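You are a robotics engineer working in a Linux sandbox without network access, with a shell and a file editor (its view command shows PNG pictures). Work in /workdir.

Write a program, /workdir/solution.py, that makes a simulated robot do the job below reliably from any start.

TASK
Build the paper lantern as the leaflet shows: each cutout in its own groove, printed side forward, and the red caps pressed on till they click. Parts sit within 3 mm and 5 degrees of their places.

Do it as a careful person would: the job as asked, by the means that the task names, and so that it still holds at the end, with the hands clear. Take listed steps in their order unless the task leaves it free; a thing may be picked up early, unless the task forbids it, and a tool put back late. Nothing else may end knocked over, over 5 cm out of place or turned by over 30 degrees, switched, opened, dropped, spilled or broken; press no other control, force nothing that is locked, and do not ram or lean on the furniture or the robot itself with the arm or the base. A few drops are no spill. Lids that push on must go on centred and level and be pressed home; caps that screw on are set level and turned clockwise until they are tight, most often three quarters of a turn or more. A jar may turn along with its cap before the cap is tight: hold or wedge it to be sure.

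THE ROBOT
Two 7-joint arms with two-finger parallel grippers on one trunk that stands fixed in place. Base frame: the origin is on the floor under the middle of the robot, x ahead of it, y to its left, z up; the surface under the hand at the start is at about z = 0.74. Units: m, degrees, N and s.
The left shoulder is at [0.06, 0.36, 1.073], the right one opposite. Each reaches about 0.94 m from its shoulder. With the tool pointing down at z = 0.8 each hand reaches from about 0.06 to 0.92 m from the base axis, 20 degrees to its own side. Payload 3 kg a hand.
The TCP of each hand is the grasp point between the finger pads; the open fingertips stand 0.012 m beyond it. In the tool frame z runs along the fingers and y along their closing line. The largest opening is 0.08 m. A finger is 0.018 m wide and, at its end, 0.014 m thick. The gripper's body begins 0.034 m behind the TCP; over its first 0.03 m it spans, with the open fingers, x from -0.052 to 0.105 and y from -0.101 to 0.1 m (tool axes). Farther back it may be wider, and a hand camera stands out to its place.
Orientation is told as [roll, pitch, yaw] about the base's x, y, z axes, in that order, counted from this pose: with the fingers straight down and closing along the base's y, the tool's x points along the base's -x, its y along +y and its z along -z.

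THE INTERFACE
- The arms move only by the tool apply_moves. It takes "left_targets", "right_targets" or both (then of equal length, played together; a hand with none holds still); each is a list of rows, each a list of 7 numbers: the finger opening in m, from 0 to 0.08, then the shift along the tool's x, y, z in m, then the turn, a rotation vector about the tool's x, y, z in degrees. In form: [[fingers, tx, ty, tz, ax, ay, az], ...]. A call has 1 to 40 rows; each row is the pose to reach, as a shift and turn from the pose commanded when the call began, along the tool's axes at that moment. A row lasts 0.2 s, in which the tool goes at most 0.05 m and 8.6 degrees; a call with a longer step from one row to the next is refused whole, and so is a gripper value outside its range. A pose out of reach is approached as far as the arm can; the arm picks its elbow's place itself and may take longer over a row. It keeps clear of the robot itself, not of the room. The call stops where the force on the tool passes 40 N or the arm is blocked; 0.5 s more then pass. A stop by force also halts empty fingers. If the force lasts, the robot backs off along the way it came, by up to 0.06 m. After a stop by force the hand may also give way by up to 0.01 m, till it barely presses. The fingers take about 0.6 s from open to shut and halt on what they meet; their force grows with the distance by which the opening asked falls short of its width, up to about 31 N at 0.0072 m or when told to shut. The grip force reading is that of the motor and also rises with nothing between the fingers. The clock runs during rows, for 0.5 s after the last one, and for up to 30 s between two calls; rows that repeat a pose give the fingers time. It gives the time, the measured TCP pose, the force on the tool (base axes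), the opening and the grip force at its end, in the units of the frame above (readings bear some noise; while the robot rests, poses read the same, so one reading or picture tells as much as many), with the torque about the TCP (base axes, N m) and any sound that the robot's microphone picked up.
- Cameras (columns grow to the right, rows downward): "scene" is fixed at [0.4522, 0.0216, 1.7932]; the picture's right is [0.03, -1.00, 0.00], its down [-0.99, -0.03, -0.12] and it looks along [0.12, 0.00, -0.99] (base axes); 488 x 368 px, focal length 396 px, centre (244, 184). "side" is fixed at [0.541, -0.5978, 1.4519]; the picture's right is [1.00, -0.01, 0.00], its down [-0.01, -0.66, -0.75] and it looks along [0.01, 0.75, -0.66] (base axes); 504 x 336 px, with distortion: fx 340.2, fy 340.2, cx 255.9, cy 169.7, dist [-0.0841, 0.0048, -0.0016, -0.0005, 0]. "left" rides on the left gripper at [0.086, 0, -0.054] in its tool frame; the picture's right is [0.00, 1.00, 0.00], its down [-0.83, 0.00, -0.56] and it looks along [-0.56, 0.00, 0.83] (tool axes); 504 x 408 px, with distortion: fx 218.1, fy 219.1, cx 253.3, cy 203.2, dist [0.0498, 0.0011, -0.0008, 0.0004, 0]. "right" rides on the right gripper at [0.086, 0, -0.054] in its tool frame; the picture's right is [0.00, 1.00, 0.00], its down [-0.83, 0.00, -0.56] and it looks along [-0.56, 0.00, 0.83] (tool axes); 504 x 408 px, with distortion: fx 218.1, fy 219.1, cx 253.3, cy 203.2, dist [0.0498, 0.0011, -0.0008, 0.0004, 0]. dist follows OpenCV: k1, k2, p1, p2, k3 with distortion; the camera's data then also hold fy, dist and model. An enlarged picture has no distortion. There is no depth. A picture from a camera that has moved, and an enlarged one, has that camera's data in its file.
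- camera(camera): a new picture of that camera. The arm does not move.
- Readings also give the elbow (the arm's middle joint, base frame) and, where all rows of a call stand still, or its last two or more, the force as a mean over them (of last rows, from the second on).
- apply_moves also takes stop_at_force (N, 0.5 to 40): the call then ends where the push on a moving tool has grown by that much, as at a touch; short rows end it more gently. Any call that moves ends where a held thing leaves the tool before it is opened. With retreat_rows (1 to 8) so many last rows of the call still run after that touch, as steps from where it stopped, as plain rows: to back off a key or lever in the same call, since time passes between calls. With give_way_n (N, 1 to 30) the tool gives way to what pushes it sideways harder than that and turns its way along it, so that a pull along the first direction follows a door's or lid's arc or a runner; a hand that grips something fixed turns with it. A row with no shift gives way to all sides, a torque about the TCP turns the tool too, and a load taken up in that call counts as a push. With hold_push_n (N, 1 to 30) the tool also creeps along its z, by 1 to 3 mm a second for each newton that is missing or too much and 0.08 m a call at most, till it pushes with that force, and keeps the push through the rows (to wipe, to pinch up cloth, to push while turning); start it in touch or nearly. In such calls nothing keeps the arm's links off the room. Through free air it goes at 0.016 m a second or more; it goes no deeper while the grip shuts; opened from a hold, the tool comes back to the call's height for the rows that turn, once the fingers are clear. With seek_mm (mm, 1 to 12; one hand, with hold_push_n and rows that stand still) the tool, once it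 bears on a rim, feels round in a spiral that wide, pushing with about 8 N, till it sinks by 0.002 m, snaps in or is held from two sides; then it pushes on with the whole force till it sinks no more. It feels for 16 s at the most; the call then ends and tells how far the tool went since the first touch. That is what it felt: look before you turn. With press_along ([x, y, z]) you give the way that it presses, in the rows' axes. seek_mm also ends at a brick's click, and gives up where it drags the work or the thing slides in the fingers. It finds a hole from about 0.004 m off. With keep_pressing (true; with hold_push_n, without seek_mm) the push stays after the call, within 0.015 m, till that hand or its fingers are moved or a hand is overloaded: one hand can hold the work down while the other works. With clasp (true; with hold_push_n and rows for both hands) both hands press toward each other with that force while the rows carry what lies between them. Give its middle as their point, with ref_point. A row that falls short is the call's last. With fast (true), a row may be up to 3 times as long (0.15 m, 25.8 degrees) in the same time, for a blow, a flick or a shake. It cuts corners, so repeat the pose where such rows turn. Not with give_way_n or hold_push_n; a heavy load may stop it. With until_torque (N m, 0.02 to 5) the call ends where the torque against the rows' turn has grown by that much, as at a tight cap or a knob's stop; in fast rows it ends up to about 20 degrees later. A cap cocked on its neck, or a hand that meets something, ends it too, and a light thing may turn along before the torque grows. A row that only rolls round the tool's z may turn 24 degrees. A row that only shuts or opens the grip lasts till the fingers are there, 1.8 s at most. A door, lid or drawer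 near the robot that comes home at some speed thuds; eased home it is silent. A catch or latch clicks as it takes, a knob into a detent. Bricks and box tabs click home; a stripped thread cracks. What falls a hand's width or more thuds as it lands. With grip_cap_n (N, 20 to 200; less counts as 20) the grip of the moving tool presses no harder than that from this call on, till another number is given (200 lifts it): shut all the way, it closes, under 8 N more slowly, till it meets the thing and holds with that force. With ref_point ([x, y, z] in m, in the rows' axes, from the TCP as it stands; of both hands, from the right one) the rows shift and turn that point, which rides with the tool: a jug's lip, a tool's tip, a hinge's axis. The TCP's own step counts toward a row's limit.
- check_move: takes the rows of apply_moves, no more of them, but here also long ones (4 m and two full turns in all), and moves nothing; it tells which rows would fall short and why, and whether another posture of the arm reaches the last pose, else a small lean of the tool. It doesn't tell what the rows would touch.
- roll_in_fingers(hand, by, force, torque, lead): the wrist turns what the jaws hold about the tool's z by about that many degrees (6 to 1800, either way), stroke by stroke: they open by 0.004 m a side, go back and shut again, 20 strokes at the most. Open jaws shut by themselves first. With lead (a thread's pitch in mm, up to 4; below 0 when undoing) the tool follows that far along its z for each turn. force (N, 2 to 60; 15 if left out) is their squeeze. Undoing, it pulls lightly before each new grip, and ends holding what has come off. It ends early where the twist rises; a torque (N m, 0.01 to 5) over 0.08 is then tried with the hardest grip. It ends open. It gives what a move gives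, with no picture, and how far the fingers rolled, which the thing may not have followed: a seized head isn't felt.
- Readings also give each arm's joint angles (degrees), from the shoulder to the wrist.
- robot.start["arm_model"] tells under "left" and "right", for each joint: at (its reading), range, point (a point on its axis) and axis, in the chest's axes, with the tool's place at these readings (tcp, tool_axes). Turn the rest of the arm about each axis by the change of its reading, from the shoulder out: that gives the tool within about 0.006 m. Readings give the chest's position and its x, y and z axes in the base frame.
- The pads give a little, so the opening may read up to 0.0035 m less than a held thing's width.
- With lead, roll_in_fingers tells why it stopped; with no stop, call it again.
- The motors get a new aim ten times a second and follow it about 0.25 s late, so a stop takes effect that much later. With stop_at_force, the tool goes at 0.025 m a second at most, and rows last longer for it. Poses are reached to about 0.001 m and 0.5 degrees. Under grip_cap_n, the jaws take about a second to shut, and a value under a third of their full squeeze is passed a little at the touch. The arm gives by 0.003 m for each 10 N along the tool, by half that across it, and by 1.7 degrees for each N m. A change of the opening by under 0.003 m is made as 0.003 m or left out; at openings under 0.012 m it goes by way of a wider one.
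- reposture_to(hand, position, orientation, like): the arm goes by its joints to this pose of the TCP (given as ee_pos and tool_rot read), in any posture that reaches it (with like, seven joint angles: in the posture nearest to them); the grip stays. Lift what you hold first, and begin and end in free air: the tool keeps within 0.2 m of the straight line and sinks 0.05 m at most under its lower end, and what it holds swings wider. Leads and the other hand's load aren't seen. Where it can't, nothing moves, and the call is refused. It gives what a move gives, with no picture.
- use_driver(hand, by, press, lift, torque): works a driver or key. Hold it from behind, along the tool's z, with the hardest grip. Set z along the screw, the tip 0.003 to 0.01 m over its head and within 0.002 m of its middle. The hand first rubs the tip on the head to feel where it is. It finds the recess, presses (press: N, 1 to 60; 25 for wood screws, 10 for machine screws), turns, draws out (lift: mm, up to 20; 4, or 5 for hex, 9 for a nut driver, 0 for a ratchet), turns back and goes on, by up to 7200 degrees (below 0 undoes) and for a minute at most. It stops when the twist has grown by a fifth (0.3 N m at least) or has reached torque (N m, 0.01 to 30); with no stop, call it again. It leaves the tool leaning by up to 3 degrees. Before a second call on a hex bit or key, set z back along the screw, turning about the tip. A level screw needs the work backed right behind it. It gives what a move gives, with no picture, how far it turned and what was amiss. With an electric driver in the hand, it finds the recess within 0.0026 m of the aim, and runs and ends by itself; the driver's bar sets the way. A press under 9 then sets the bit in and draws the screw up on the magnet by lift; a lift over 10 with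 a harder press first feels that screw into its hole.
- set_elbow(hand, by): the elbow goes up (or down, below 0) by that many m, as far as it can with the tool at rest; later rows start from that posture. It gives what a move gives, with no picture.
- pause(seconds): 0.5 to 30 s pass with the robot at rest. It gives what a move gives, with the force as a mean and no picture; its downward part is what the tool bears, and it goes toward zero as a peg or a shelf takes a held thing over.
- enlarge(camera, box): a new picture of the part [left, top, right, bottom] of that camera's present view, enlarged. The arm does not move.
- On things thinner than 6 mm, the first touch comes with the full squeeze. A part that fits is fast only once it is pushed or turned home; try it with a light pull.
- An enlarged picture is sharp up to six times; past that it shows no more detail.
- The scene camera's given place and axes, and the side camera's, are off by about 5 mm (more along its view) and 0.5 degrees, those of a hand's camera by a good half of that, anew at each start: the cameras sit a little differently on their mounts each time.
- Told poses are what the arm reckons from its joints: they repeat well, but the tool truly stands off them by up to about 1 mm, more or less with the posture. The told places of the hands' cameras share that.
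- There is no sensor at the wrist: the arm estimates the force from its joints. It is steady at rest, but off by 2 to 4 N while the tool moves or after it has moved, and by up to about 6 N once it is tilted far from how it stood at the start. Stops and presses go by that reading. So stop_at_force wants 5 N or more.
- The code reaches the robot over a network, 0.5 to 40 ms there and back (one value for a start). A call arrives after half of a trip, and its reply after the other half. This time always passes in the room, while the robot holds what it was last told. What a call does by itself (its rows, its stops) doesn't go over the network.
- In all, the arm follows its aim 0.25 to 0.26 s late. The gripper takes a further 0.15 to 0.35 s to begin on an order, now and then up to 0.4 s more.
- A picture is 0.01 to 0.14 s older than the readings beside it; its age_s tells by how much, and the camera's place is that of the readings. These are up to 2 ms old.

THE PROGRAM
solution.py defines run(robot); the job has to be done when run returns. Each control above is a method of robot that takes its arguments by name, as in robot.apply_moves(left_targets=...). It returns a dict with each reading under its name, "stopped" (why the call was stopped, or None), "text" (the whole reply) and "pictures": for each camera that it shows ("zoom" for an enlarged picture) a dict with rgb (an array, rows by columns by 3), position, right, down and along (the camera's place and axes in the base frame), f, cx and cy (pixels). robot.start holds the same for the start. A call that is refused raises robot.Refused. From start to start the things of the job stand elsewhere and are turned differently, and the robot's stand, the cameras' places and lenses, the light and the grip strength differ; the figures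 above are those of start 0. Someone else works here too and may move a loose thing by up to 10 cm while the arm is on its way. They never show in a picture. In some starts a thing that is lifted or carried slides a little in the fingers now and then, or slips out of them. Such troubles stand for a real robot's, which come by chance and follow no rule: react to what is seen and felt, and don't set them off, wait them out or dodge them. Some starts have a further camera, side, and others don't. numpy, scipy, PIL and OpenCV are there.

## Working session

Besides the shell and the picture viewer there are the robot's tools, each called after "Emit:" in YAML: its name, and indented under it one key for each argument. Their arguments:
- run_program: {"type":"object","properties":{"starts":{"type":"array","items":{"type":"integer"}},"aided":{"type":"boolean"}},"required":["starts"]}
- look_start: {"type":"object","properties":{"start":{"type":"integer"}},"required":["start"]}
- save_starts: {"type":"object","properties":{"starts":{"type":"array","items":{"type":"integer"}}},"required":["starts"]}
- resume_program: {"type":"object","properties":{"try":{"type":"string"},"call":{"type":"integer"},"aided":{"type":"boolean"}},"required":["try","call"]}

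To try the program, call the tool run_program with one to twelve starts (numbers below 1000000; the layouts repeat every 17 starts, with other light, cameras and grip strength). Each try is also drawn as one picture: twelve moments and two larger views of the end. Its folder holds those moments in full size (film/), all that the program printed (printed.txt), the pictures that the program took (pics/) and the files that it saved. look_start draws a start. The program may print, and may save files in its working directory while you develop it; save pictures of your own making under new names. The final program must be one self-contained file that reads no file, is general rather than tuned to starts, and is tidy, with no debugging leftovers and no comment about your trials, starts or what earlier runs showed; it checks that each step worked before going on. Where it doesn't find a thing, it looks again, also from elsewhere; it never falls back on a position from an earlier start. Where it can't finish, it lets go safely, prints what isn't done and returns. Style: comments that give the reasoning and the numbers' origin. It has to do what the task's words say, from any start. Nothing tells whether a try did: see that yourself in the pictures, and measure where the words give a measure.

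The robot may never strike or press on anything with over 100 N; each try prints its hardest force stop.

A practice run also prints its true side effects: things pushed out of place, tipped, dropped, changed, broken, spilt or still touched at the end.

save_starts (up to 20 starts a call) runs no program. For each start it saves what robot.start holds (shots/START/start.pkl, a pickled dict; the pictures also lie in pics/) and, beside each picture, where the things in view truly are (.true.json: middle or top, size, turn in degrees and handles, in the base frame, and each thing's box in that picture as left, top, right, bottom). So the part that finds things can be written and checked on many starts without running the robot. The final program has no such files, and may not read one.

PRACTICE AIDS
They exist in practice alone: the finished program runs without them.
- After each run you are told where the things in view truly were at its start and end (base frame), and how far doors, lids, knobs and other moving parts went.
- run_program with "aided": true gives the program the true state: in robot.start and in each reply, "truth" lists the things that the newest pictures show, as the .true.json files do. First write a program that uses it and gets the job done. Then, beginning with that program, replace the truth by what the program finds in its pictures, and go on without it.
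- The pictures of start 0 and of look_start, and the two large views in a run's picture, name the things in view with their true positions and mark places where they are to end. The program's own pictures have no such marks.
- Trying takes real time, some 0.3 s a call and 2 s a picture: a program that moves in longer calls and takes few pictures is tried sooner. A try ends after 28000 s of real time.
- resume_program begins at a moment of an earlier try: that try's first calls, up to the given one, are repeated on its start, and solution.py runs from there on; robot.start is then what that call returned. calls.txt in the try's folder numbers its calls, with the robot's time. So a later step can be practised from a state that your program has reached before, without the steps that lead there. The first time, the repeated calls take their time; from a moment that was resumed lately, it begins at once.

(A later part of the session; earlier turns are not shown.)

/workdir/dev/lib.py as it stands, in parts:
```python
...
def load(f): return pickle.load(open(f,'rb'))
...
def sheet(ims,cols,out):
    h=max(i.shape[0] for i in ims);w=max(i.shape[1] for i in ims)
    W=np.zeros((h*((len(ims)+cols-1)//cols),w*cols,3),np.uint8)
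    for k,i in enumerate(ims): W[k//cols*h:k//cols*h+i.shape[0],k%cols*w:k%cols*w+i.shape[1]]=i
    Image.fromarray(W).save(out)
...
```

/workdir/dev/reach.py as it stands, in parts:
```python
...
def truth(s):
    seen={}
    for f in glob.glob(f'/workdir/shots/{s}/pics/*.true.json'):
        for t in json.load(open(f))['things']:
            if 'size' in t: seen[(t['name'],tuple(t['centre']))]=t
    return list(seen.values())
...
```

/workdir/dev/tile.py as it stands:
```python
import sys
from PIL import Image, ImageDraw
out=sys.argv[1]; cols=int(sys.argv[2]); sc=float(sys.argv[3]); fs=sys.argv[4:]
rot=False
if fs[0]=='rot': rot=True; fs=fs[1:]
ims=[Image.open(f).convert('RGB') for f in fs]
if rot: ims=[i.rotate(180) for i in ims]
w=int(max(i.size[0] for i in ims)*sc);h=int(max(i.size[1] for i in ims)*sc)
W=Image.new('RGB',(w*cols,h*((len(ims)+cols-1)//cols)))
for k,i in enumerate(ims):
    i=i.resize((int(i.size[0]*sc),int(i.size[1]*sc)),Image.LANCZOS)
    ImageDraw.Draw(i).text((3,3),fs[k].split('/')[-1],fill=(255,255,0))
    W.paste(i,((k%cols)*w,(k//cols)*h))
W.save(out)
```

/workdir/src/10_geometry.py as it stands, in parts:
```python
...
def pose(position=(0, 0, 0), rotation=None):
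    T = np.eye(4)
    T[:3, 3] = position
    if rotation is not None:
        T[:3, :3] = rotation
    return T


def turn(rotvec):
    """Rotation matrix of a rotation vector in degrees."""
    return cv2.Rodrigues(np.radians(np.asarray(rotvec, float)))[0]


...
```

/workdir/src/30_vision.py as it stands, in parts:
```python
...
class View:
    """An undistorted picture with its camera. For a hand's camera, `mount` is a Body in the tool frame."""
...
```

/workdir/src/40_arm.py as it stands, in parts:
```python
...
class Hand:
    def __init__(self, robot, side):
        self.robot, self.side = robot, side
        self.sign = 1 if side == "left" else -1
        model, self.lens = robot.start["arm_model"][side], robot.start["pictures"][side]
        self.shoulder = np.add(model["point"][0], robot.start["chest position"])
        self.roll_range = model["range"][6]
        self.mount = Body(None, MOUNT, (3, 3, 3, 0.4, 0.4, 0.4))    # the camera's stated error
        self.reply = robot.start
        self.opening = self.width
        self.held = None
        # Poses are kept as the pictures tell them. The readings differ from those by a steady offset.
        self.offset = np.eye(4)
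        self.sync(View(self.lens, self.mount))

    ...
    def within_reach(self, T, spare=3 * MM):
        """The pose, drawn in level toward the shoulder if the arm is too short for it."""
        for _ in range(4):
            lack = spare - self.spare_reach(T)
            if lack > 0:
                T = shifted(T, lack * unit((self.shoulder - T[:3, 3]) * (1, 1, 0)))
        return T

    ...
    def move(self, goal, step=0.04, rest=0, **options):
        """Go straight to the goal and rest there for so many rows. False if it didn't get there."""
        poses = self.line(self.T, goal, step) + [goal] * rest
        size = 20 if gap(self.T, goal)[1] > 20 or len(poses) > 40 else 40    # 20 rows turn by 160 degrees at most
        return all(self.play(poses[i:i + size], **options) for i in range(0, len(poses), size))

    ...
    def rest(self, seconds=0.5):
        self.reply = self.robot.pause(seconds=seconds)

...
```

View /workdir/start0/pics/000_scene.png

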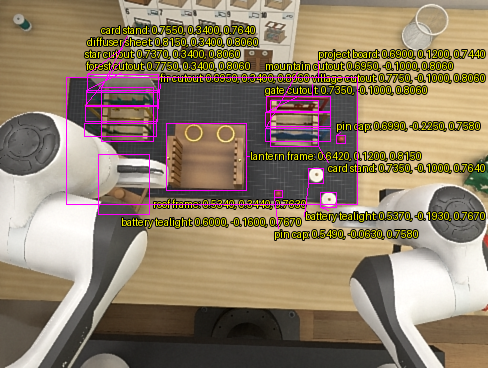

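View /workdir/start0/pics/000_side.png

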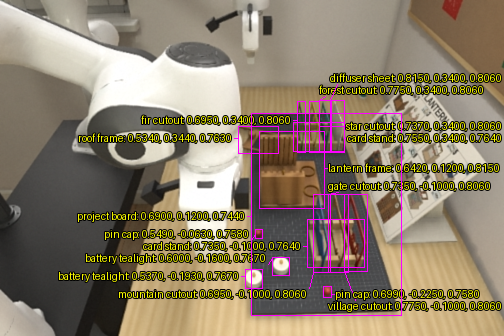

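```bash
cd /workdir; R=runs/006_start3; python dev/tile.py v/t.png 3 1 $R/left_frame0.png $R/left_frame1.png $R/left_stand0.png $R/left_stand1.png $R/right_stand0.png $R/right_tea1.png $R/right_cap1.png $R/left_roof1.png $R/left_fing20.png; cat $R/calls.txt | head -20; python - <<'E'
import pickle
s=pickle.load(open('/workdir/shots/0/start.pkl','rb'))
print(s.keys()); print(s['text'][:1500]); print(s['arm_model']['left'])
E
```

```text
1 1.8 s apply_moves
2 3.9 s apply_moves
3 3.9 s enlarge
4 6.2 s apply_moves
5 6.2 s enlarge
6 9.3 s apply_moves
7 9.3 s enlarge
8 12.3 s apply_moves
9 12.3 s enlarge
10 15.5 s apply_moves
11 19.3 s apply_moves
12 19.3 s enlarge
13 24.3 s apply_moves
14 24.3 s enlarge
15 28.8 s apply_moves
16 28.8 s enlarge
17 29.0 s enlarge
18 31.9 s apply_moves
19 31.9 s enlarge
20 35.1 s apply_moves
dict_keys(['stopped', 'text', 'time_s', 'left_ee_pos', 'left_tool_rot', 'left_force', 'left_moment', 'left_width', 'left_grasp_force', 'left_joint angles', 'left_elbow', 'right_ee_pos', 'right_tool_rot', 'right_force', 'right_moment', 'right_width', 'right_grasp_force', 'right_joint angles', 'right_elbow', 'chest position', 'chest axes', 'pictures', 'arm_model'])
time_s: 0.0
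left_ee_pos: [0.5337, 0.2468, 1.1044]
left_tool_rot: [0.0, -0.1, 0.0]
left_force: [0.0, 0.0, 0.0]
left_moment: [0.0, 0.0, 0.0]
left_width: 0.08
left_grasp_force: 0.0
left_joint angles: [6.9, -11.9, 6.2, 126.9, 1.4, 64.9, 12.4]
left_elbow: [0.0741, 0.3489, 1.399]
right_ee_pos: [0.4795, -0.2388, 1.0189]
right_tool_rot: [0.0, 0.0, 0.0]
right_force: [0.0, 0.0, 0.0]
right_moment: [0.0, 0.0, 0.0]
right_width: 0.08
right_grasp_force: 0.1
right_joint angles: [6.9, -15.5, 9.1, 143.6, 3.1, 51.7, 13.7]
right_elbow: [0.0532, -0.348, 1.399]
chest position: [-0.0, 0.0001, 1.0728]
chest axes: [[1.0, 0.0, 0.0], [0.0, 1.0, 0.0], [0.0, 0.0, 1.0]]
{'at': [6.9, -11.9, 6.18, 126.88, 1.36, 64.9, 12.38], 'range': [[-164.0, 164.0], [-99.0, 99.0], [-164.0, 164.0], [6.0, 174.0], [-164.0, 164.0], [-33.0, 179.0], [-209.0, 119.0]], 'point': [[0.06, 0.36, 0.0], [0.06, 0.36, 0.0], [-0.0047, 0.3678, 0.3092], [0.0739, 0.3494, 0.3261], [0.4475, 0.2655, 0.2383], [0.4475, 0.2655, 0.2383], [0.5335, 0.2467, 0.1314]], 'axis': [[0.0, 0.0, -1.0], [0.1201, 0.9928, 0.0], [0.2047, -0.0248, -0.9785], [0.2239, 0.9744, 0.0222], [-0.885, 0.1937, 0.4233], [0.2142, 0.9768, 0.0007], [-0.0011, -0.0005, 1.0]], 'slides': [False, False, False, False, False, False, False], 'tcp': [0.5337, 0.2468, 0.0314], 'tool_axes': [[-1.0, -0.0002, -0.0011], [-0.0002, 1.0, 0.0005], [0.0011, 0.0005, -1.0]]}
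```

View /workdir/v/t.png

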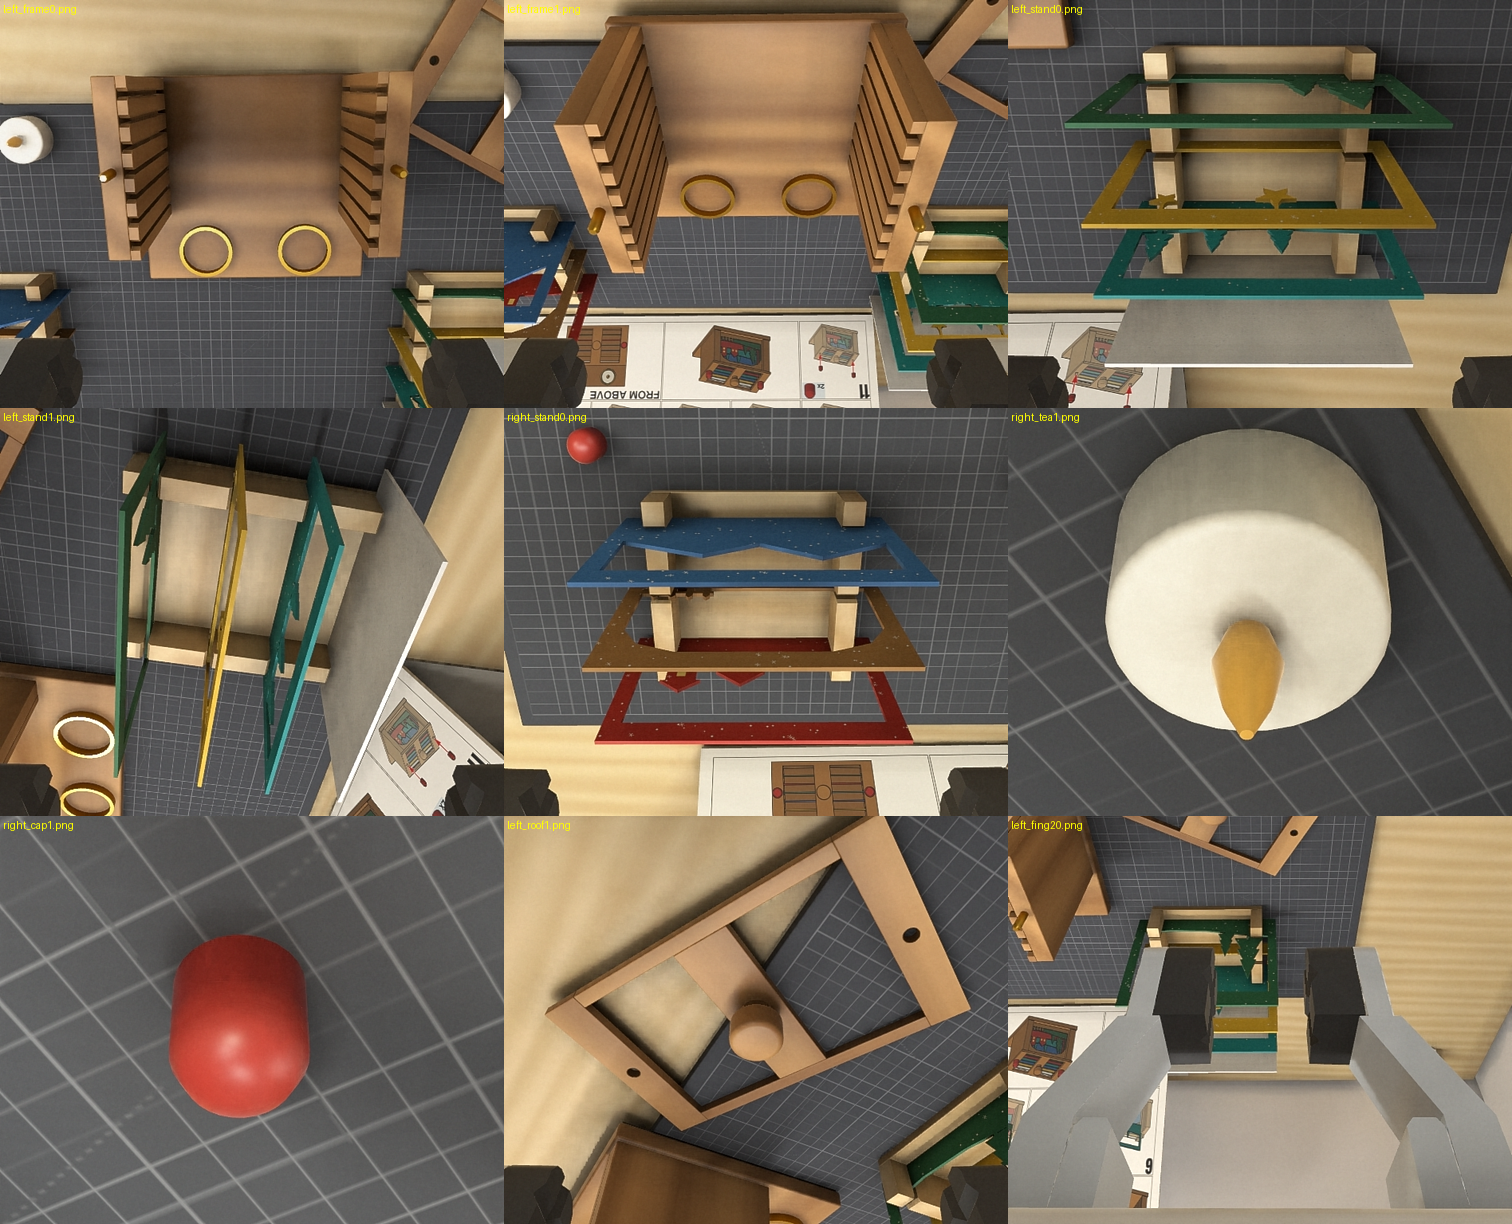

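```bash
cd /workdir; ls runs/006_start3/pics | head; cat runs/006_start3/pics/$(ls runs/006_start3/pics | grep json | sed -n 5p); df -h /workdir | tail -1; du -sh runs/*
cat > dev/build.py <<'E'
"""build.py [extra files...]: concatenate src (and dev-only extras) into solution.py"""
import glob,sys
parts=[open(f).read() for f in sorted(glob.glob('/workdir/src/[0-9]*.py'))]+[open(f).read() for f in sys.argv[1:]]
text='\n'.join(parts)
compile(text,'solution.py','exec')
open('/workdir/solution.py','w').write(text)
print(len(text.splitlines()),'lines')
E
cat > dev/x_survey.py <<'E'

import pickle
def camera_pose(hand, eye, yaw, tilt):
    R = turn((0,0,yaw)) @ turn((0, 34.22 - tilt, 0)) @ FINGERS_DOWN
    return pose(np.array(eye) - R @ MOUNT[:3,3], R)
def run(robot):
    H=[Hand(robot,s) for s in ('left','right')]
    out={}
    for h,y in zip(H,(0.33,-0.12)):
        ok=h.move(camera_pose(h,(0.5,y,1.19),0,22),rest=3)
        if not ok: print(h.reply['text'])
    for h in H:
        h.rest()
        r=robot.enlarge(camera=h.side,box=[0,0,504,408]); out[h.side]=r['pictures']['zoom']
        print(h.side,gap(View(out[h.side],h.mount).carrier.T,h.T))
        r=robot.enlarge(camera=h.side,box=[126,20,378,224]); out[h.side+'2']=r['pictures']['zoom']
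        r=robot.enlarge(camera=h.side,box=[100,160,406,408]); out[h.side+'f']=r['pictures']['zoom']
    out['truth']=robot.start.get('truth')
    pickle.dump(out,open('survey.pkl','wb'))
E
python dev/build.py dev/x_survey.py
```

```text
000_left.json
000_left.png
000_right.json
000_right.png
000_scene.json
000_scene.png
000_side.json
000_side.png
003_zoom.json
003_zoom.png
{"position": [0.5175, 0.0423, 1.1249], "right": [0.0041, 1.0, -0.0038], "down": [0.9656, -0.003, 0.2599], "along": [0.2598, -0.0048, -0.9656], "f": 445.4, "cx": 252.6, "cy": 205.2, "age_s": 0.04}/dev/vda        252G  1.6G   80G   2% /
23M	runs/002_start0
35M	runs/003_start0
13M	runs/004_start0
5.4M	runs/005_start3
49M	runs/006_start20
52M	runs/006_start3
730 lines
```

Emit:
run_program:
  starts: [4]
  aided: true

```text
start 4: the program crashed; ended at 0 s after 1 calls; force stops 0; side effects: none; picture: runs/007_start4/film.png
truly, at the start (base frame, m): lantern frame middle [0.677, 0.064, 0.815], turned -112.0 degrees; gate cutout middle [0.785, -0.15, 0.806], turned -90.0 degrees; fir cutout middle [0.745, 0.29, 0.806], turned -90.0 degrees; village cutout middle [0.825, -0.15, 0.806], turned -90.0 degrees; forest cutout middle [0.825, 0.29, 0.806], turned -90.0 degrees; mountain cutout middle [0.745, -0.15, 0.806], turned -90.0 degrees; star cutout middle [0.787, 0.29, 0.806], turned -90.0 degrees; diffuser sheet middle [0.865, 0.29, 0.806], turned -90.0 degrees; roof frame middle [0.606, 0.298, 0.763], turned -99.0 degrees; battery tealight middle [0.567, -0.146, 0.764], turned -126.0 degrees; battery tealight middle [0.649, -0.259, 0.767], turned 94.0 degrees; pin cap middle [0.595, -0.096, 0.758], turned -115.0 degrees; pin cap middle [0.867, -0.229, 0.758], turned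 -80.0 degrees; project board middle [0.74, 0.07, 0.744], turned -90.0 degrees; card stand middle [0.805, 0.29, 0.764], turned -90.0 degrees; card stand middle [0.785, -0.15, 0.764], turned -90.0 degrees
truly, at the end (base frame, m): lantern frame middle [0.677, 0.064, 0.815], turned -112.0 degrees; gate cutout middle [0.785, -0.15, 0.806], turned -90.0 degrees; fir cutout middle [0.745, 0.29, 0.806], turned -90.0 degrees; village cutout middle [0.825, -0.15, 0.806], turned -90.0 degrees; forest cutout middle [0.825, 0.29, 0.806], turned -90.0 degrees; mountain cutout middle [0.745, -0.15, 0.806], turned -90.0 degrees; star cutout middle [0.787, 0.29, 0.806], turned -90.0 degrees; diffuser sheet middle [0.865, 0.29, 0.806], turned -90.0 degrees; roof frame middle [0.606, 0.298, 0.763], turned -99.0 degrees; battery tealight middle [0.567, -0.146, 0.764], turned -126.0 degrees; battery tealight middle [0.649, -0.259, 0.767], turned 94.0 degrees; pin cap middle [0.595, -0.096, 0.758], turned -115.0 degrees; pin cap middle [0.867, -0.229, 0.758], turned -80.0 degrees; project board middle [0.74, 0.07, 0.744], turned -90.0 degrees; card stand middle [0.805, 0.29, 0.764], turned -90.0 degrees; card stand middle [0.785, -0.15, 0.764], turned -90.0 degrees
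Traceback (most recent call last):
  File "solution.py", line 721, in run
    ok=h.move(camera_pose(h,(0.5,y,1.19),0,22),rest=3)
  File "solution.py", line 639, in move
    return all(self.play(poses[i:i + size], **options) for i in range(0, len(poses), size))
  File "solution.py", line 639, in <genexpr>
    return all(self.play(poses[i:i + size], **options) for i in range(0, len(poses), size))
               ~~~~~~~~~^^^^^^^^^^^^^^^^^^^^^^^^^^^^^^
  File "solution.py", line 630, in play
    self.reply = self.robot.apply_moves(**{self.side + "_targets": rows}, **options)
                 ~~~~~~~~~~~~~~~~~~~~~~^^^^^^^^^^^^^^^^^^^^^^^^^^^^^^^^^^^^^^^^^^^^^
Refused: 0.0801 is not a number from 0 to 0.08
```

```bash
cd /workdir; sed -i 's/self.opening = self.width$/self.opening = min(self.width, WIDE_OPEN)/; s/^FOREARM_KINK = \(.*\)$/FOREARM_KINK = \1\nWIDE_OPEN = 0.08/' src/40_arm.py; python dev/build.py dev/x_survey.py
```

```text
731 lines
```

Emit:
run_program:
  starts: [4]
  aided: true

```text
start 4: the program ran to its end; ended at 6 s after 10 calls; force stops 0; side effects: none; picture: runs/008_start4/film.png
truly, at the start (base frame, m): lantern frame middle [0.677, 0.064, 0.815], turned -112.0 degrees; gate cutout middle [0.785, -0.15, 0.806], turned -90.0 degrees; fir cutout middle [0.745, 0.29, 0.806], turned -90.0 degrees; village cutout middle [0.825, -0.15, 0.806], turned -90.0 degrees; forest cutout middle [0.825, 0.29, 0.806], turned -90.0 degrees; mountain cutout middle [0.745, -0.15, 0.806], turned -90.0 degrees; star cutout middle [0.787, 0.29, 0.806], turned -90.0 degrees; diffuser sheet middle [0.865, 0.29, 0.806], turned -90.0 degrees; roof frame middle [0.606, 0.298, 0.763], turned -99.0 degrees; battery tealight middle [0.567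, -0.146, 0.764], turned -126.0 degrees; battery tealight middle [0.649, -0.259, 0.767], turned 94.0 degrees; pin cap middle [0.595, -0.096, 0.758], turned -115.0 degrees; pin cap middle [0.867, -0.229, 0.758], turned -80.0 degrees; project board middle [0.74, 0.07, 0.744], turned -90.0 degrees; card stand middle [0.805, 0.29, 0.764], turned -90.0 degrees; card stand middle [0.785, -0.15, 0.764], turned -90.0 degrees
truly, at the end (base frame, m): lantern frame middle [0.677, 0.064, 0.815], turned -112.0 degrees; gate cutout middle [0.785, -0.15, 0.806], turned -90.0 degrees; fir cutout middle [0.745, 0.29, 0.806], turned -90.0 degrees; village cutout middle [0.825, -0.15, 0.806], turned -90.0 degrees; forest cutout middle [0.825, 0.29, 0.806], turned -90.0 degrees; mountain cutout middle [0.745, -0.15, 0.806], turned -90.0 degrees; star cutout middle [0.787, 0.29, 0.806], turned -90.0 degrees; diffuser sheet middle [0.865, 0.29, 0.806], turned -90.0 degrees; roof frame middle [0.606, 0.298, 0.763], turned -99.0 degrees; battery tealight middle [0.567, -0.146, 0.764], turned -126.0 degrees; battery tealight middle [0.649, -0.259, 0.767], turned 94.0 degrees; pin cap middle [0.595, -0.096, 0.758], turned -115.0 degrees; pin cap middle [0.867, -0.229, 0.758], turned -80.0 degrees; card stand middle [0.785, -0.15, 0.764], turned -90.0 degrees; card stand middle [0.805, 0.29, 0.764], turned -90.0 degrees
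left (np.float64(0.0005596554870830046), np.float64(0.2617702139159113))
right (np.float64(0.0006329005121862255), np.float64(0.1660226224404421))
```

```bash
cd /workdir; python - <<'E'
import sys; sys.path.insert(0,'dev')
from lib import *
o=load('runs/008_start4/survey.pkl')
sheet([np.ascontiguousarray(o[k]['rgb'][::-1,::-1]) for k in ('left','left2','leftf','right','right2','rightf')],3,'v/t.png')
print({k:(o[k]['f'],o[k]['cx'],o[k]['cy']) for k in o if k!='truth'})
E
```

```text
{'left': (228.2, 253.3, 202.9), 'left2': (443.6, 254.6, 362.2), 'leftf': (368.5, 252.6, 74.5), 'right': (228.2, 253.3, 202.9), 'right2': (443.6, 254.6, 362.2), 'rightf': (368.5, 252.6, 74.5)}
```

View /workdir/v/t.png

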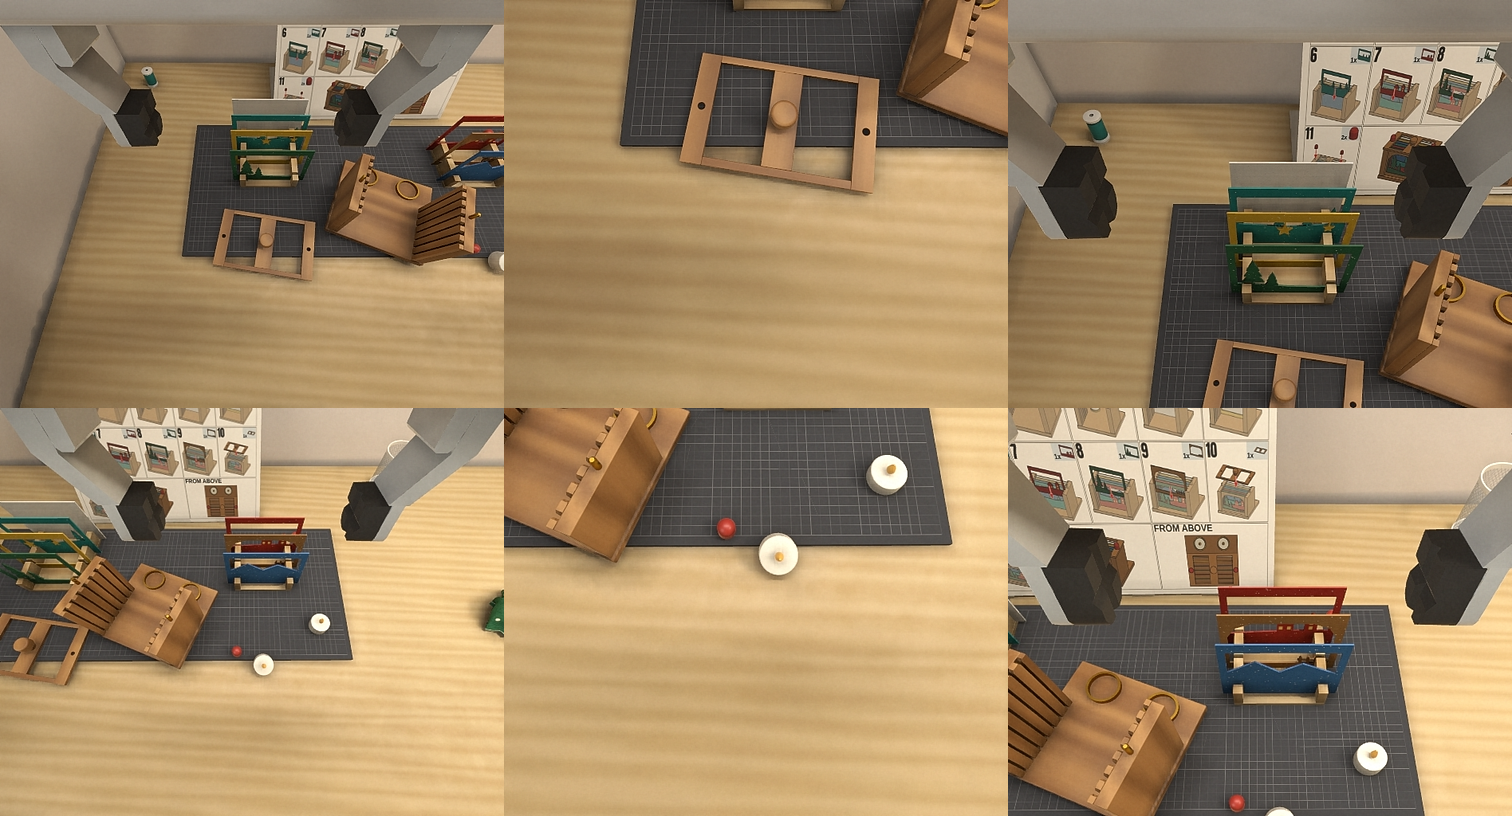

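```bash
cd /workdir; cat > dev/x_survey.py <<'E'

import pickle
def camera_pose(hand, eye, yaw, tilt):
    R = turn((0,0,yaw)) @ turn((0, 34.22 - tilt, 0)) @ FINGERS_DOWN
    return pose(np.array(eye) - R @ MOUNT[:3,3], R)
def run(robot):
    L,R=[Hand(robot,s) for s in ('left','right')]
    out={}; truth={}
    def shot(h,name,box):
        r=robot.enlarge(camera=h.side,box=box); out[name]=r['pictures']['zoom']
        for t in r.get('truth',[]):
            if 'size' in t: truth[(t['name'],tuple(t['centre']))]=t
    def station(h,name,eye,yaw=0,tilt=17):
        ok=h.move(h.within_reach(camera_pose(h,eye,yaw,tilt)),rest=3)
        if not ok: print(name,h.reply['text'][:200])
        shot(h,name,[0,0,504,408])
    station(R,'R1',(0.58,-0.33,1.19))
    station(L,'L1',(0.58,0.36,1.19))
    shot(L,'Lf',[100,160,406,408]); shot(R,'Rf',[100,160,406,408])
    station(R,'R2',(0.55,-0.05,1.19))
    for h,n in ((L,4),(R,3)):
        S=[t for t in truth.values() if t['name']=='card stand' and (t['size'][1]>.14)==(n==4)][0]
        c=np.array(S['centre'][:2]+[0.83])
        station(h,'S%d'%n,c+0.27*np.array([-np.sin(np.radians(38)),0,np.cos(np.radians(38))]),0,38)
        shot(h,'Sz%d'%n,[153,122,353,284])
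    out['truth']=list(truth.values())
    pickle.dump(out,open('survey.pkl','wb'))
E
python dev/build.py dev/x_survey.py
```

```text
739 lines
```

Emit:
run_program:
  starts: [18,19,21,22,23,24,27,28,32]
  aided: true

```text
start 18: the program ran to its end; ended at 12 s after 14 calls; force stops 0; side effects: none; picture: runs/009_start18/film.png
truly, at the start (base frame, m): lantern frame middle [0.595, 0.012, 0.815], turned -17.0 degrees; gate cutout middle [0.73, -0.201, 0.806], turned -90.0 degrees; fir cutout middle [0.691, 0.239, 0.806], turned -90.0 degrees; village cutout middle [0.77, -0.201, 0.806], turned -90.0 degrees; forest cutout middle [0.771, 0.239, 0.806], turned -90.0 degrees; mountain cutout middle [0.69, -0.201, 0.806], turned -90.0 degrees; star cutout middle [0.733, 0.239, 0.806], turned -90.0 degrees; diffuser sheet middle [0.811, 0.239, 0.806], turned -90.0 degrees; roof frame middle [0.543, 0.32, 0.763], turned -88.0 degrees; battery tealight middle [0.532, -0.236, 0.767], turned -143.0 degrees; battery tealight middle [0.527, -0.322, 0.767], turned 3.0 degrees; pin cap middle [0.6, -0.265, 0.758], turned -164.0 degrees; pin cap middle [0.648, -0.261, 0.758], turned -103.0 degrees; card stand middle [0.73, -0.201, 0.764], turned -90.0 degrees; project board middle [0.686, 0.019, 0.744], turned -90.0 degrees; card stand middle [0.751, 0.239, 0.764], turned -90.0 degrees
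truly, at the end (base frame, m): lantern frame middle [0.595, 0.012, 0.815], turned -17.0 degrees; gate cutout middle [0.73, -0.201, 0.806], turned -90.0 degrees; fir cutout middle [0.691, 0.239, 0.806], turned -90.0 degrees; village cutout middle [0.77, -0.201, 0.806], turned -90.0 degrees; forest cutout middle [0.771, 0.239, 0.806], turned -90.0 degrees; mountain cutout middle [0.69, -0.201, 0.806], turned -90.0 degrees; star cutout middle [0.733, 0.239, 0.806], turned -90.0 degrees; diffuser sheet middle [0.811, 0.239, 0.806], turned -90.0 degrees; roof frame middle [0.543, 0.32, 0.763], turned -88.0 degrees; battery tealight middle [0.532, -0.236, 0.767], turned -143.0 degrees; battery tealight middle [0.527, -0.322, 0.767], turned 3.0 degrees; pin cap middle [0.6, -0.265, 0.758], turned -164.0 degrees; pin cap middle [0.648, -0.261, 0.758], turned -103.0 degrees; card stand middle [0.73, -0.201, 0.764], turned -90.0 degrees; card stand middle [0.751, 0.239, 0.764], turned -90.0 degrees; project board middle [0.686, 0.019, 0.744], turned -90.0 degrees

start 19: the program ran to its end; ended at 12 s after 14 calls; force stops 0; side effects: none; picture: runs/009_start19/film.png
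truly, at the start (base frame, m): lantern frame middle [0.543, 0.064, 0.815], turned 92.0 degrees; gate cutout middle [0.735, -0.2, 0.806], turned -90.0 degrees; fir cutout middle [0.695, 0.24, 0.806], turned -90.0 degrees; village cutout middle [0.775, -0.2, 0.806], turned -90.0 degrees; forest cutout middle [0.775, 0.24, 0.806], turned -90.0 degrees; mountain cutout middle [0.695, -0.2, 0.806], turned -90.0 degrees; star cutout middle [0.737, 0.24, 0.806], turned -90.0 degrees; diffuser sheet middle [0.815, 0.24, 0.806], turned -90.0 degrees; roof frame middle [0.532, 0.287, 0.763], turned -3.0 degrees; battery tealight middle [0.41, -0.123, 0.759], turned -51.0 degrees; battery tealight middle [0.395, -0.23, 0.759], turned 116.0 degrees; pin cap middle [0.578, -0.151, 0.758], turned 81.0 degrees; pin cap middle [0.659, -0.327, 0.758], turned -2.0 degrees; project board middle [0.69, 0.02, 0.744], turned -90.0 degrees; card stand middle [0.755, 0.24, 0.764], turned -90.0 degrees; card stand middle [0.735, -0.2, 0.764], turned -90.0 degrees
truly, at the end (base frame, m): lantern frame middle [0.543, 0.064, 0.815], turned 92.0 degrees; gate cutout middle [0.735, -0.2, 0.806], turned -90.0 degrees; fir cutout middle [0.695, 0.24, 0.806], turned -90.0 degrees; village cutout middle [0.775, -0.2, 0.806], turned -90.0 degrees; forest cutout middle [0.775, 0.24, 0.806], turned -90.0 degrees; mountain cutout middle [0.695, -0.2, 0.806], turned -90.0 degrees; star cutout middle [0.737, 0.24, 0.806], turned -90.0 degrees; diffuser sheet middle [0.815, 0.24, 0.806], turned -90.0 degrees; roof frame middle [0.532, 0.287, 0.763], turned -3.0 degrees; battery tealight middle [0.41, -0.123, 0.759], turned -51.0 degrees; battery tealight middle [0.395, -0.23, 0.759], turned 116.0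 degrees; pin cap middle [0.578, -0.151, 0.758], turned 81.0 degrees; pin cap middle [0.659, -0.327, 0.758], turned -2.0 degrees; card stand middle [0.755, 0.24, 0.764], turned -90.0 degrees; card stand middle [0.735, -0.2, 0.764], turned -90.0 degrees; project board middle [0.69, 0.02, 0.744], turned -90.0 degrees

start 21: the program ran to its end; ended at 11 s after 14 calls; force stops 0; side effects: none; picture: runs/009_start21/film.png
truly, at the start (base frame, m): lantern frame middle [0.677, 0.063, 0.815], turned -112.0 degrees; gate cutout middle [0.785, -0.15, 0.806], turned -90.0 degrees; fir cutout middle [0.745, 0.29, 0.806], turned -90.0 degrees; village cutout middle [0.825, -0.15, 0.806], turned -90.0 degrees; forest cutout middle [0.825, 0.29, 0.806], turned -90.0 degrees; mountain cutout middle [0.745, -0.15, 0.806], turned -90.0 degrees; star cutout middle [0.787, 0.29, 0.806], turned -90.0 degrees; diffuser sheet middle [0.865, 0.29, 0.806], turned -90.0 degrees; roof frame middle [0.606, 0.298, 0.763], turned -99.0 degrees; battery tealight middle [0.567, -0.146, 0.764], turned -126.0 degrees; battery tealight middle [0.649, -0.259, 0.767], turned 94.0 degrees; pin cap middle [0.595, -0.096, 0.758], turned -115.0 degrees; pin cap middle [0.867, -0.229, 0.758], turned -80.0 degrees; card stand middle [0.805, 0.29, 0.764], turned -90.0 degrees; card stand middle [0.785, -0.15, 0.764], turned -90.0 degrees; project board middle [0.74, 0.07, 0.744], turned -90.0 degrees
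truly, at the end (base frame, m): lantern frame middle [0.677, 0.063, 0.815], turned -112.0 degrees; gate cutout middle [0.785, -0.15, 0.806], turned -90.0 degrees; fir cutout middle [0.745, 0.29, 0.806], turned -90.0 degrees; village cutout middle [0.825, -0.15, 0.806], turned -90.0 degrees; forest cutout middle [0.825, 0.29, 0.806], turned -90.0 degrees; mountain cutout middle [0.745, -0.15, 0.806], turned -90.0 degrees; star cutout middle [0.787, 0.29, 0.806], turned -90.0 degrees; diffuser sheet middle [0.865, 0.29, 0.806], turned -90.0 degrees; roof frame middle [0.606, 0.298, 0.763], turned -99.0 degrees; battery tealight middle [0.567, -0.146, 0.764], turned -126.0 degrees; battery tealight middle [0.649, -0.259, 0.767], turned 94.0 degrees; pin cap middle [0.595, -0.096, 0.758], turned -115.0 degrees; pin cap middle [0.867, -0.229, 0.758], turned -80.0 degrees; card stand middle [0.805, 0.29, 0.764], turned -90.0 degrees; card stand middle [0.785, -0.15, 0.764], turned -90.0 degrees; project board middle [0.74, 0.07, 0.744], turned -90.0 degrees

start 22: the program ran to its end; ended at 12 s after 14 calls; force stops 0; side effects: none; picture: runs/009_start22/film.png
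truly, at the start (base frame, m): lantern frame middle [0.593, 0.017, 0.815], turned 162.0 degrees; gate cutout middle [0.735, -0.2, 0.806], turned -90.0 degrees; fir cutout middle [0.695, 0.24, 0.806], turned -90.0 degrees; village cutout middle [0.775, -0.2, 0.806], turned -90.0 degrees; forest cutout middle [0.775, 0.24, 0.806], turned -90.0 degrees; mountain cutout middle [0.695, -0.2, 0.806], turned -90.0 degrees; star cutout middle [0.737, 0.24, 0.806], turned -90.0 degrees; diffuser sheet middle [0.815, 0.24, 0.806], turned -90.0 degrees; roof frame middle [0.509, 0.23, 0.762], turned -17.0 degrees; battery tealight middle [0.52, -0.26, 0.765], turned 8.0 degrees; battery tealight middle [0.532, -0.144, 0.767], turned 101.0 degrees; pin cap middle [0.531, -0.308, 0.758], turned -2.0 degrees; pin cap middle [0.653, -0.158, 0.758], turned -112.0 degrees; card stand middle [0.755, 0.24, 0.764], turned -90.0 degrees; card stand middle [0.735, -0.2, 0.764], turned -90.0 degrees; project board middle [0.69, 0.02, 0.744], turned -90.0 degrees
truly, at the end (base frame, m): lantern frame middle [0.593, 0.017, 0.815], turned 162.0 degrees; gate cutout middle [0.735, -0.2, 0.806], turned -90.0 degrees; fir cutout middle [0.695, 0.24, 0.806], turned -90.0 degrees; village cutout middle [0.775, -0.2, 0.806], turned -90.0 degrees; forest cutout middle [0.775, 0.24, 0.806], turned -90.0 degrees; mountain cutout middle [0.695, -0.2, 0.806], turned -90.0 degrees; star cutout middle [0.737, 0.24, 0.806], turned -90.0 degrees; diffuser sheet middle [0.815, 0.24, 0.806], turned -90.0 degrees; roof frame middle [0.509, 0.23, 0.762], turned -17.0 degrees; battery tealight middle [0.52, -0.26, 0.765], turned 8.0 degrees; battery tealight middle [0.532, -0.144, 0.767], turned 101.0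 degrees; pin cap middle [0.531, -0.308, 0.758], turned -2.0 degrees; pin cap middle [0.653, -0.158, 0.758], turned -112.0 degrees; card stand middle [0.735, -0.2, 0.764], turned -90.0 degrees; card stand middle [0.755, 0.24, 0.764], turned -90.0 degrees; project board middle [0.69, 0.02, 0.744], turned -90.0 degrees

start 23: the program ran to its end; ended at 11 s after 14 calls; force stops 0; side effects: none; picture: runs/009_start23/film.png
truly, at the start (base frame, m): lantern frame middle [0.6, 0.103, 0.815], turned 12.0 degrees; gate cutout middle [0.785, -0.15, 0.806], turned -90.0 degrees; fir cutout middle [0.745, 0.29, 0.806], turned -90.0 degrees; village cutout middle [0.825, -0.15, 0.806], turned -90.0 degrees; forest cutout middle [0.825, 0.29, 0.806], turned -90.0 degrees; mountain cutout middle [0.745, -0.15, 0.806], turned -90.0 degrees; star cutout middle [0.787, 0.29, 0.806], turned -90.0 degrees; diffuser sheet middle [0.865, 0.29, 0.806], turned -90.0 degrees; roof frame middle [0.556, 0.315, 0.761], turned 9.0 degrees; battery tealight middle [0.493, -0.074, 0.759], turned -54.0 degrees; battery tealight middle [0.47, -0.147, 0.759], turned -172.0 degrees; pin cap middle [0.569, -0.068, 0.75], turned -47.0 degrees; pin cap middle [0.764, -0.273, 0.758], turned -31.0 degrees; card stand middle [0.785, -0.15, 0.764], turned -90.0 degrees; project board middle [0.74, 0.07, 0.744], turned -90.0 degrees; card stand middle [0.805, 0.29, 0.764], turned -90.0 degrees
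truly, at the end (base frame, m): lantern frame middle [0.6, 0.103, 0.815], turned 12.0 degrees; gate cutout middle [0.785, -0.15, 0.806], turned -90.0 degrees; fir cutout middle [0.745, 0.29, 0.806], turned -90.0 degrees; village cutout middle [0.825, -0.15, 0.806], turned -90.0 degrees; forest cutout middle [0.825, 0.29, 0.806], turned -90.0 degrees; mountain cutout middle [0.745, -0.15, 0.806], turned -90.0 degrees; star cutout middle [0.787, 0.29, 0.806], turned -90.0 degrees; diffuser sheet middle [0.865, 0.29, 0.806], turned -90.0 degrees; roof frame middle [0.556, 0.315, 0.761], turned 9.0 degrees; battery tealight middle [0.493, -0.074, 0.759], turned -54.0 degrees; battery tealight middle [0.47, -0.147, 0.759], turned -172.0 degrees; pin cap middle [0.569, -0.068, 0.75], turned -47.0 degrees; pin cap middle [0.764, -0.273, 0.758], turned -31.0 degrees; card stand middle [0.785, -0.15, 0.764], turned -90.0 degrees; card stand middle [0.805, 0.29, 0.764], turned -90.0 degrees; project board middle [0.74, 0.07, 0.744], turned -90.0 degrees

start 24: the program ran to its end; ended at 12 s after 14 calls; force stops 0; side effects: none; picture: runs/009_start24/film.png
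truly, at the start (base frame, m): lantern frame middle [0.568, 0.041, 0.815], turned 13.0 degrees; gate cutout middle [0.735, -0.2, 0.806], turned -90.0 degrees; fir cutout middle [0.695, 0.24, 0.806], turned -90.0 degrees; village cutout middle [0.775, -0.2, 0.806], turned -90.0 degrees; forest cutout middle [0.775, 0.24, 0.806], turned -90.0 degrees; mountain cutout middle [0.695, -0.2, 0.806], turned -90.0 degrees; star cutout middle [0.737, 0.24, 0.806], turned -90.0 degrees; diffuser sheet middle [0.815, 0.24, 0.806], turned -90.0 degrees; roof frame middle [0.55, 0.32, 0.763], turned -34.0 degrees; battery tealight middle [0.596, -0.211, 0.767], turned 110.0 degrees; battery tealight middle [0.516, -0.196, 0.764], turned -102.0 degrees; pin cap middle [0.611, -0.317, 0.758], turned 144.0 degrees; pin cap middle [0.654, -0.26, 0.758], turned -129.0 degrees; card stand middle [0.755, 0.24, 0.764], turned -90.0 degrees; project board middle [0.69, 0.02, 0.744], turned -90.0 degrees; leaflet middle [0.97, 0.02, 0.873], turned -90.0 degrees
truly, at the end (base frame, m): lantern frame middle [0.568, 0.041, 0.815], turned 13.0 degrees; gate cutout middle [0.735, -0.2, 0.806], turned -90.0 degrees; fir cutout middle [0.695, 0.24, 0.806], turned -90.0 degrees; village cutout middle [0.775, -0.2, 0.806], turned -90.0 degrees; forest cutout middle [0.775, 0.24, 0.806], turned -90.0 degrees; mountain cutout middle [0.695, -0.2, 0.806], turned -90.0 degrees; star cutout middle [0.737, 0.24, 0.806], turned -90.0 degrees; diffuser sheet middle [0.815, 0.24, 0.806], turned -90.0 degrees; roof frame middle [0.55, 0.32, 0.763], turned -34.0 degrees; battery tealight middle [0.596, -0.211, 0.767], turned 110.0 degrees; battery tealight middle [0.516, -0.196, 0.764], turned -102.0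 degrees; pin cap middle [0.611, -0.317, 0.758], turned 144.0 degrees; pin cap middle [0.654, -0.26, 0.758], turned -129.0 degrees; card stand middle [0.735, -0.2, 0.764], turned -90.0 degrees; card stand middle [0.755, 0.24, 0.764], turned -90.0 degrees; project board middle [0.69, 0.02, 0.744], turned -90.0 degrees

start 27: the program ran to its end; ended at 11 s after 14 calls; force stops 0; side effects: none; picture: runs/009_start27/film.png
truly, at the start (base frame, m): lantern frame middle [0.692, 0.12, 0.815], turned -90.0 degrees; gate cutout middle [0.785, -0.1, 0.806], turned -90.0 degrees; fir cutout middle [0.745, 0.34, 0.806], turned -90.0 degrees; village cutout middle [0.825, -0.1, 0.806], turned -90.0 degrees; forest cutout middle [0.825, 0.34, 0.806], turned -90.0 degrees; mountain cutout middle [0.745, -0.1, 0.806], turned -90.0 degrees; star cutout middle [0.787, 0.34, 0.806], turned -90.0 degrees; diffuser sheet middle [0.865, 0.34, 0.806], turned -90.0 degrees; roof frame middle [0.566, 0.349, 0.762], turned -154.0 degrees; battery tealight middle [0.472, -0.048, 0.759], turned -124.0 degrees; battery tealight middle [0.64, -0.069, 0.767], turned 146.0 degrees; pin cap middle [0.476, -0.182, 0.75], turned -9.0 degrees; pin cap middle [0.736, -0.268, 0.758], turned -101.0 degrees; card stand middle [0.805, 0.34, 0.764], turned -90.0 degrees; card stand middle [0.785, -0.1, 0.764], turned -90.0 degrees; project board middle [0.74, 0.12, 0.744], turned -90.0 degrees
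truly, at the end (base frame, m): lantern frame middle [0.692, 0.12, 0.815], turned -90.0 degrees; gate cutout middle [0.785, -0.1, 0.806], turned -90.0 degrees; fir cutout middle [0.745, 0.34, 0.806], turned -90.0 degrees; village cutout middle [0.825, -0.1, 0.806], turned -90.0 degrees; forest cutout middle [0.825, 0.34, 0.806], turned -90.0 degrees; mountain cutout middle [0.745, -0.1, 0.806], turned -90.0 degrees; star cutout middle [0.787, 0.34, 0.806], turned -90.0 degrees; diffuser sheet middle [0.865, 0.34, 0.806], turned -90.0 degrees; roof frame middle [0.566, 0.349, 0.762], turned -154.0 degrees; battery tealight middle [0.472, -0.048, 0.759], turned -124.0 degrees; battery tealight middle [0.64, -0.069, 0.767], turned 146.0 degrees; pin cap middle [0.476, -0.182, 0.75], turned -9.0 degrees; pin cap middle [0.736, -0.268, 0.758], turned -101.0 degrees; card stand middle [0.785, -0.1, 0.764], turned -90.0 degrees; card stand middle [0.805, 0.34, 0.764], turned -90.0 degrees; project board middle [0.74, 0.12, 0.744], turned -90.0 degrees

start 28: the program ran to its end; ended at 11 s after 14 calls; force stops 0; side effects: none; picture: runs/009_start28/film.png
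truly, at the start (base frame, m): lantern frame middle [0.545, 0.254, 0.815], turned 103.0 degrees; gate cutout middle [0.742, -0.05, 0.806], turned -90.0 degrees; fir cutout middle [0.703, 0.39, 0.806], turned -90.0 degrees; village cutout middle [0.782, -0.05, 0.806], turned -90.0 degrees; forest cutout middle [0.783, 0.39, 0.806], turned -90.0 degrees; mountain cutout middle [0.702, -0.05, 0.806], turned -90.0 degrees; star cutout middle [0.745, 0.39, 0.806], turned -90.0 degrees; diffuser sheet middle [0.823, 0.39, 0.806], turned -90.0 degrees; roof frame middle [0.56, 0.459, 0.763], turned 15.0 degrees; battery tealight middle [0.59, 0.052, 0.767], turned 167.0 degrees; battery tealight middle [0.561, -0.018, 0.767], turned 10.0 degrees; pin cap middle [0.561, -0.067, 0.758], turned 12.0 degrees; pin cap middle [0.746, -0.151, 0.758], turned 21.0 degrees; project board middle [0.697, 0.17, 0.744], turned -90.0 degrees; card stand middle [0.742, -0.05, 0.764], turned -90.0 degrees; card stand middle [0.763, 0.39, 0.764], turned -90.0 degrees
truly, at the end (base frame, m): lantern frame middle [0.545, 0.254, 0.815], turned 103.0 degrees; gate cutout middle [0.742, -0.05, 0.806], turned -90.0 degrees; fir cutout middle [0.703, 0.39, 0.806], turned -90.0 degrees; village cutout middle [0.782, -0.05, 0.806], turned -90.0 degrees; forest cutout middle [0.783, 0.39, 0.806], turned -90.0 degrees; mountain cutout middle [0.702, -0.05, 0.806], turned -90.0 degrees; star cutout middle [0.745, 0.39, 0.806], turned -90.0 degrees; diffuser sheet middle [0.823, 0.39, 0.806], turned -90.0 degrees; roof frame middle [0.56, 0.459, 0.763], turned 15.0 degrees; battery tealight middle [0.59, 0.052, 0.767], turned 167.0 degrees; battery tealight middle [0.561, -0.018, 0.767], turned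 10.0 degrees; pin cap middle [0.561, -0.067, 0.758], turned 12.0 degrees; pin cap middle [0.746, -0.151, 0.758], turned 21.0 degrees; card stand middle [0.742, -0.05, 0.764], turned -90.0 degrees; card stand middle [0.763, 0.39, 0.764], turned -90.0 degrees; project board middle [0.697, 0.17, 0.744], turned -90.0 degrees

start 32: the program ran to its end; ended at 11 s after 14 calls; force stops 0; side effects: none; picture: runs/009_start32/film.png
truly, at the start (base frame, m): lantern frame middle [0.642, 0.12, 0.815], turned -90.0 degrees; gate cutout middle [0.735, -0.1, 0.806], turned -90.0 degrees; fir cutout middle [0.695, 0.34, 0.806], turned -90.0 degrees; village cutout middle [0.775, -0.1, 0.806], turned -90.0 degrees; forest cutout middle [0.775, 0.34, 0.806], turned -90.0 degrees; mountain cutout middle [0.695, -0.1, 0.806], turned -90.0 degrees; star cutout middle [0.737, 0.34, 0.806], turned -90.0 degrees; diffuser sheet middle [0.815, 0.34, 0.806], turned -90.0 degrees; roof frame middle [0.546, 0.39, 0.763], turned -116.0 degrees; battery tealight middle [0.607, -0.09, 0.767], turned -102.0 degrees; battery tealight middle [0.515, -0.167, 0.764], turned 28.0 degrees; pin cap middle [0.517, -0.098, 0.75], turned 105.0 degrees; pin cap middle [0.727, -0.213, 0.758], turned 143.0 degrees; card stand middle [0.735, -0.1, 0.764], turned -90.0 degrees; card stand middle [0.755, 0.34, 0.764], turned -90.0 degrees; project board middle [0.69, 0.12, 0.744], turned -90.0 degrees
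truly, at the end (base frame, m): lantern frame middle [0.642, 0.12, 0.815], turned -90.0 degrees; gate cutout middle [0.735, -0.1, 0.806], turned -90.0 degrees; fir cutout middle [0.695, 0.34, 0.806], turned -90.0 degrees; village cutout middle [0.775, -0.1, 0.806], turned -90.0 degrees; forest cutout middle [0.775, 0.34, 0.806], turned -90.0 degrees; mountain cutout middle [0.695, -0.1, 0.806], turned -90.0 degrees; star cutout middle [0.737, 0.34, 0.806], turned -90.0 degrees; diffuser sheet middle [0.815, 0.34, 0.806], turned -90.0 degrees; roof frame middle [0.546, 0.39, 0.763], turned -116.0 degrees; battery tealight middle [0.607, -0.09, 0.767], turned -102.0 degrees; battery tealight middle [0.515, -0.167, 0.764], turned 28.0 degrees; pin cap middle [0.517, -0.098, 0.75], turned 105.0 degrees; pin cap middle [0.727, -0.213, 0.758], turned 143.0 degrees; card stand middle [0.735, -0.1, 0.764], turned -90.0 degrees; card stand middle [0.755, 0.34, 0.764], turned -90.0 degrees; project board middle [0.69, 0.12, 0.744], turned -90.0 degrees
```

```bash
cd /workdir; python - <<'E'
import sys; sys.path.insert(0,'dev')
from lib import *
ims=[]
for s in (18,19,21,22,23,24,27,28,32):
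    o=load(f'runs/009_start{s}/survey.pkl')
    ims+=[cv2.resize(np.ascontiguousarray(o[k]['rgb'][::-1,::-1]),None,fx=.6,fy=.6,interpolation=cv2.INTER_AREA) for k in ('R2','Sz4','Sz3')]
sheet(ims,6,'v/t.png')
E
```

```text
(no output)
```

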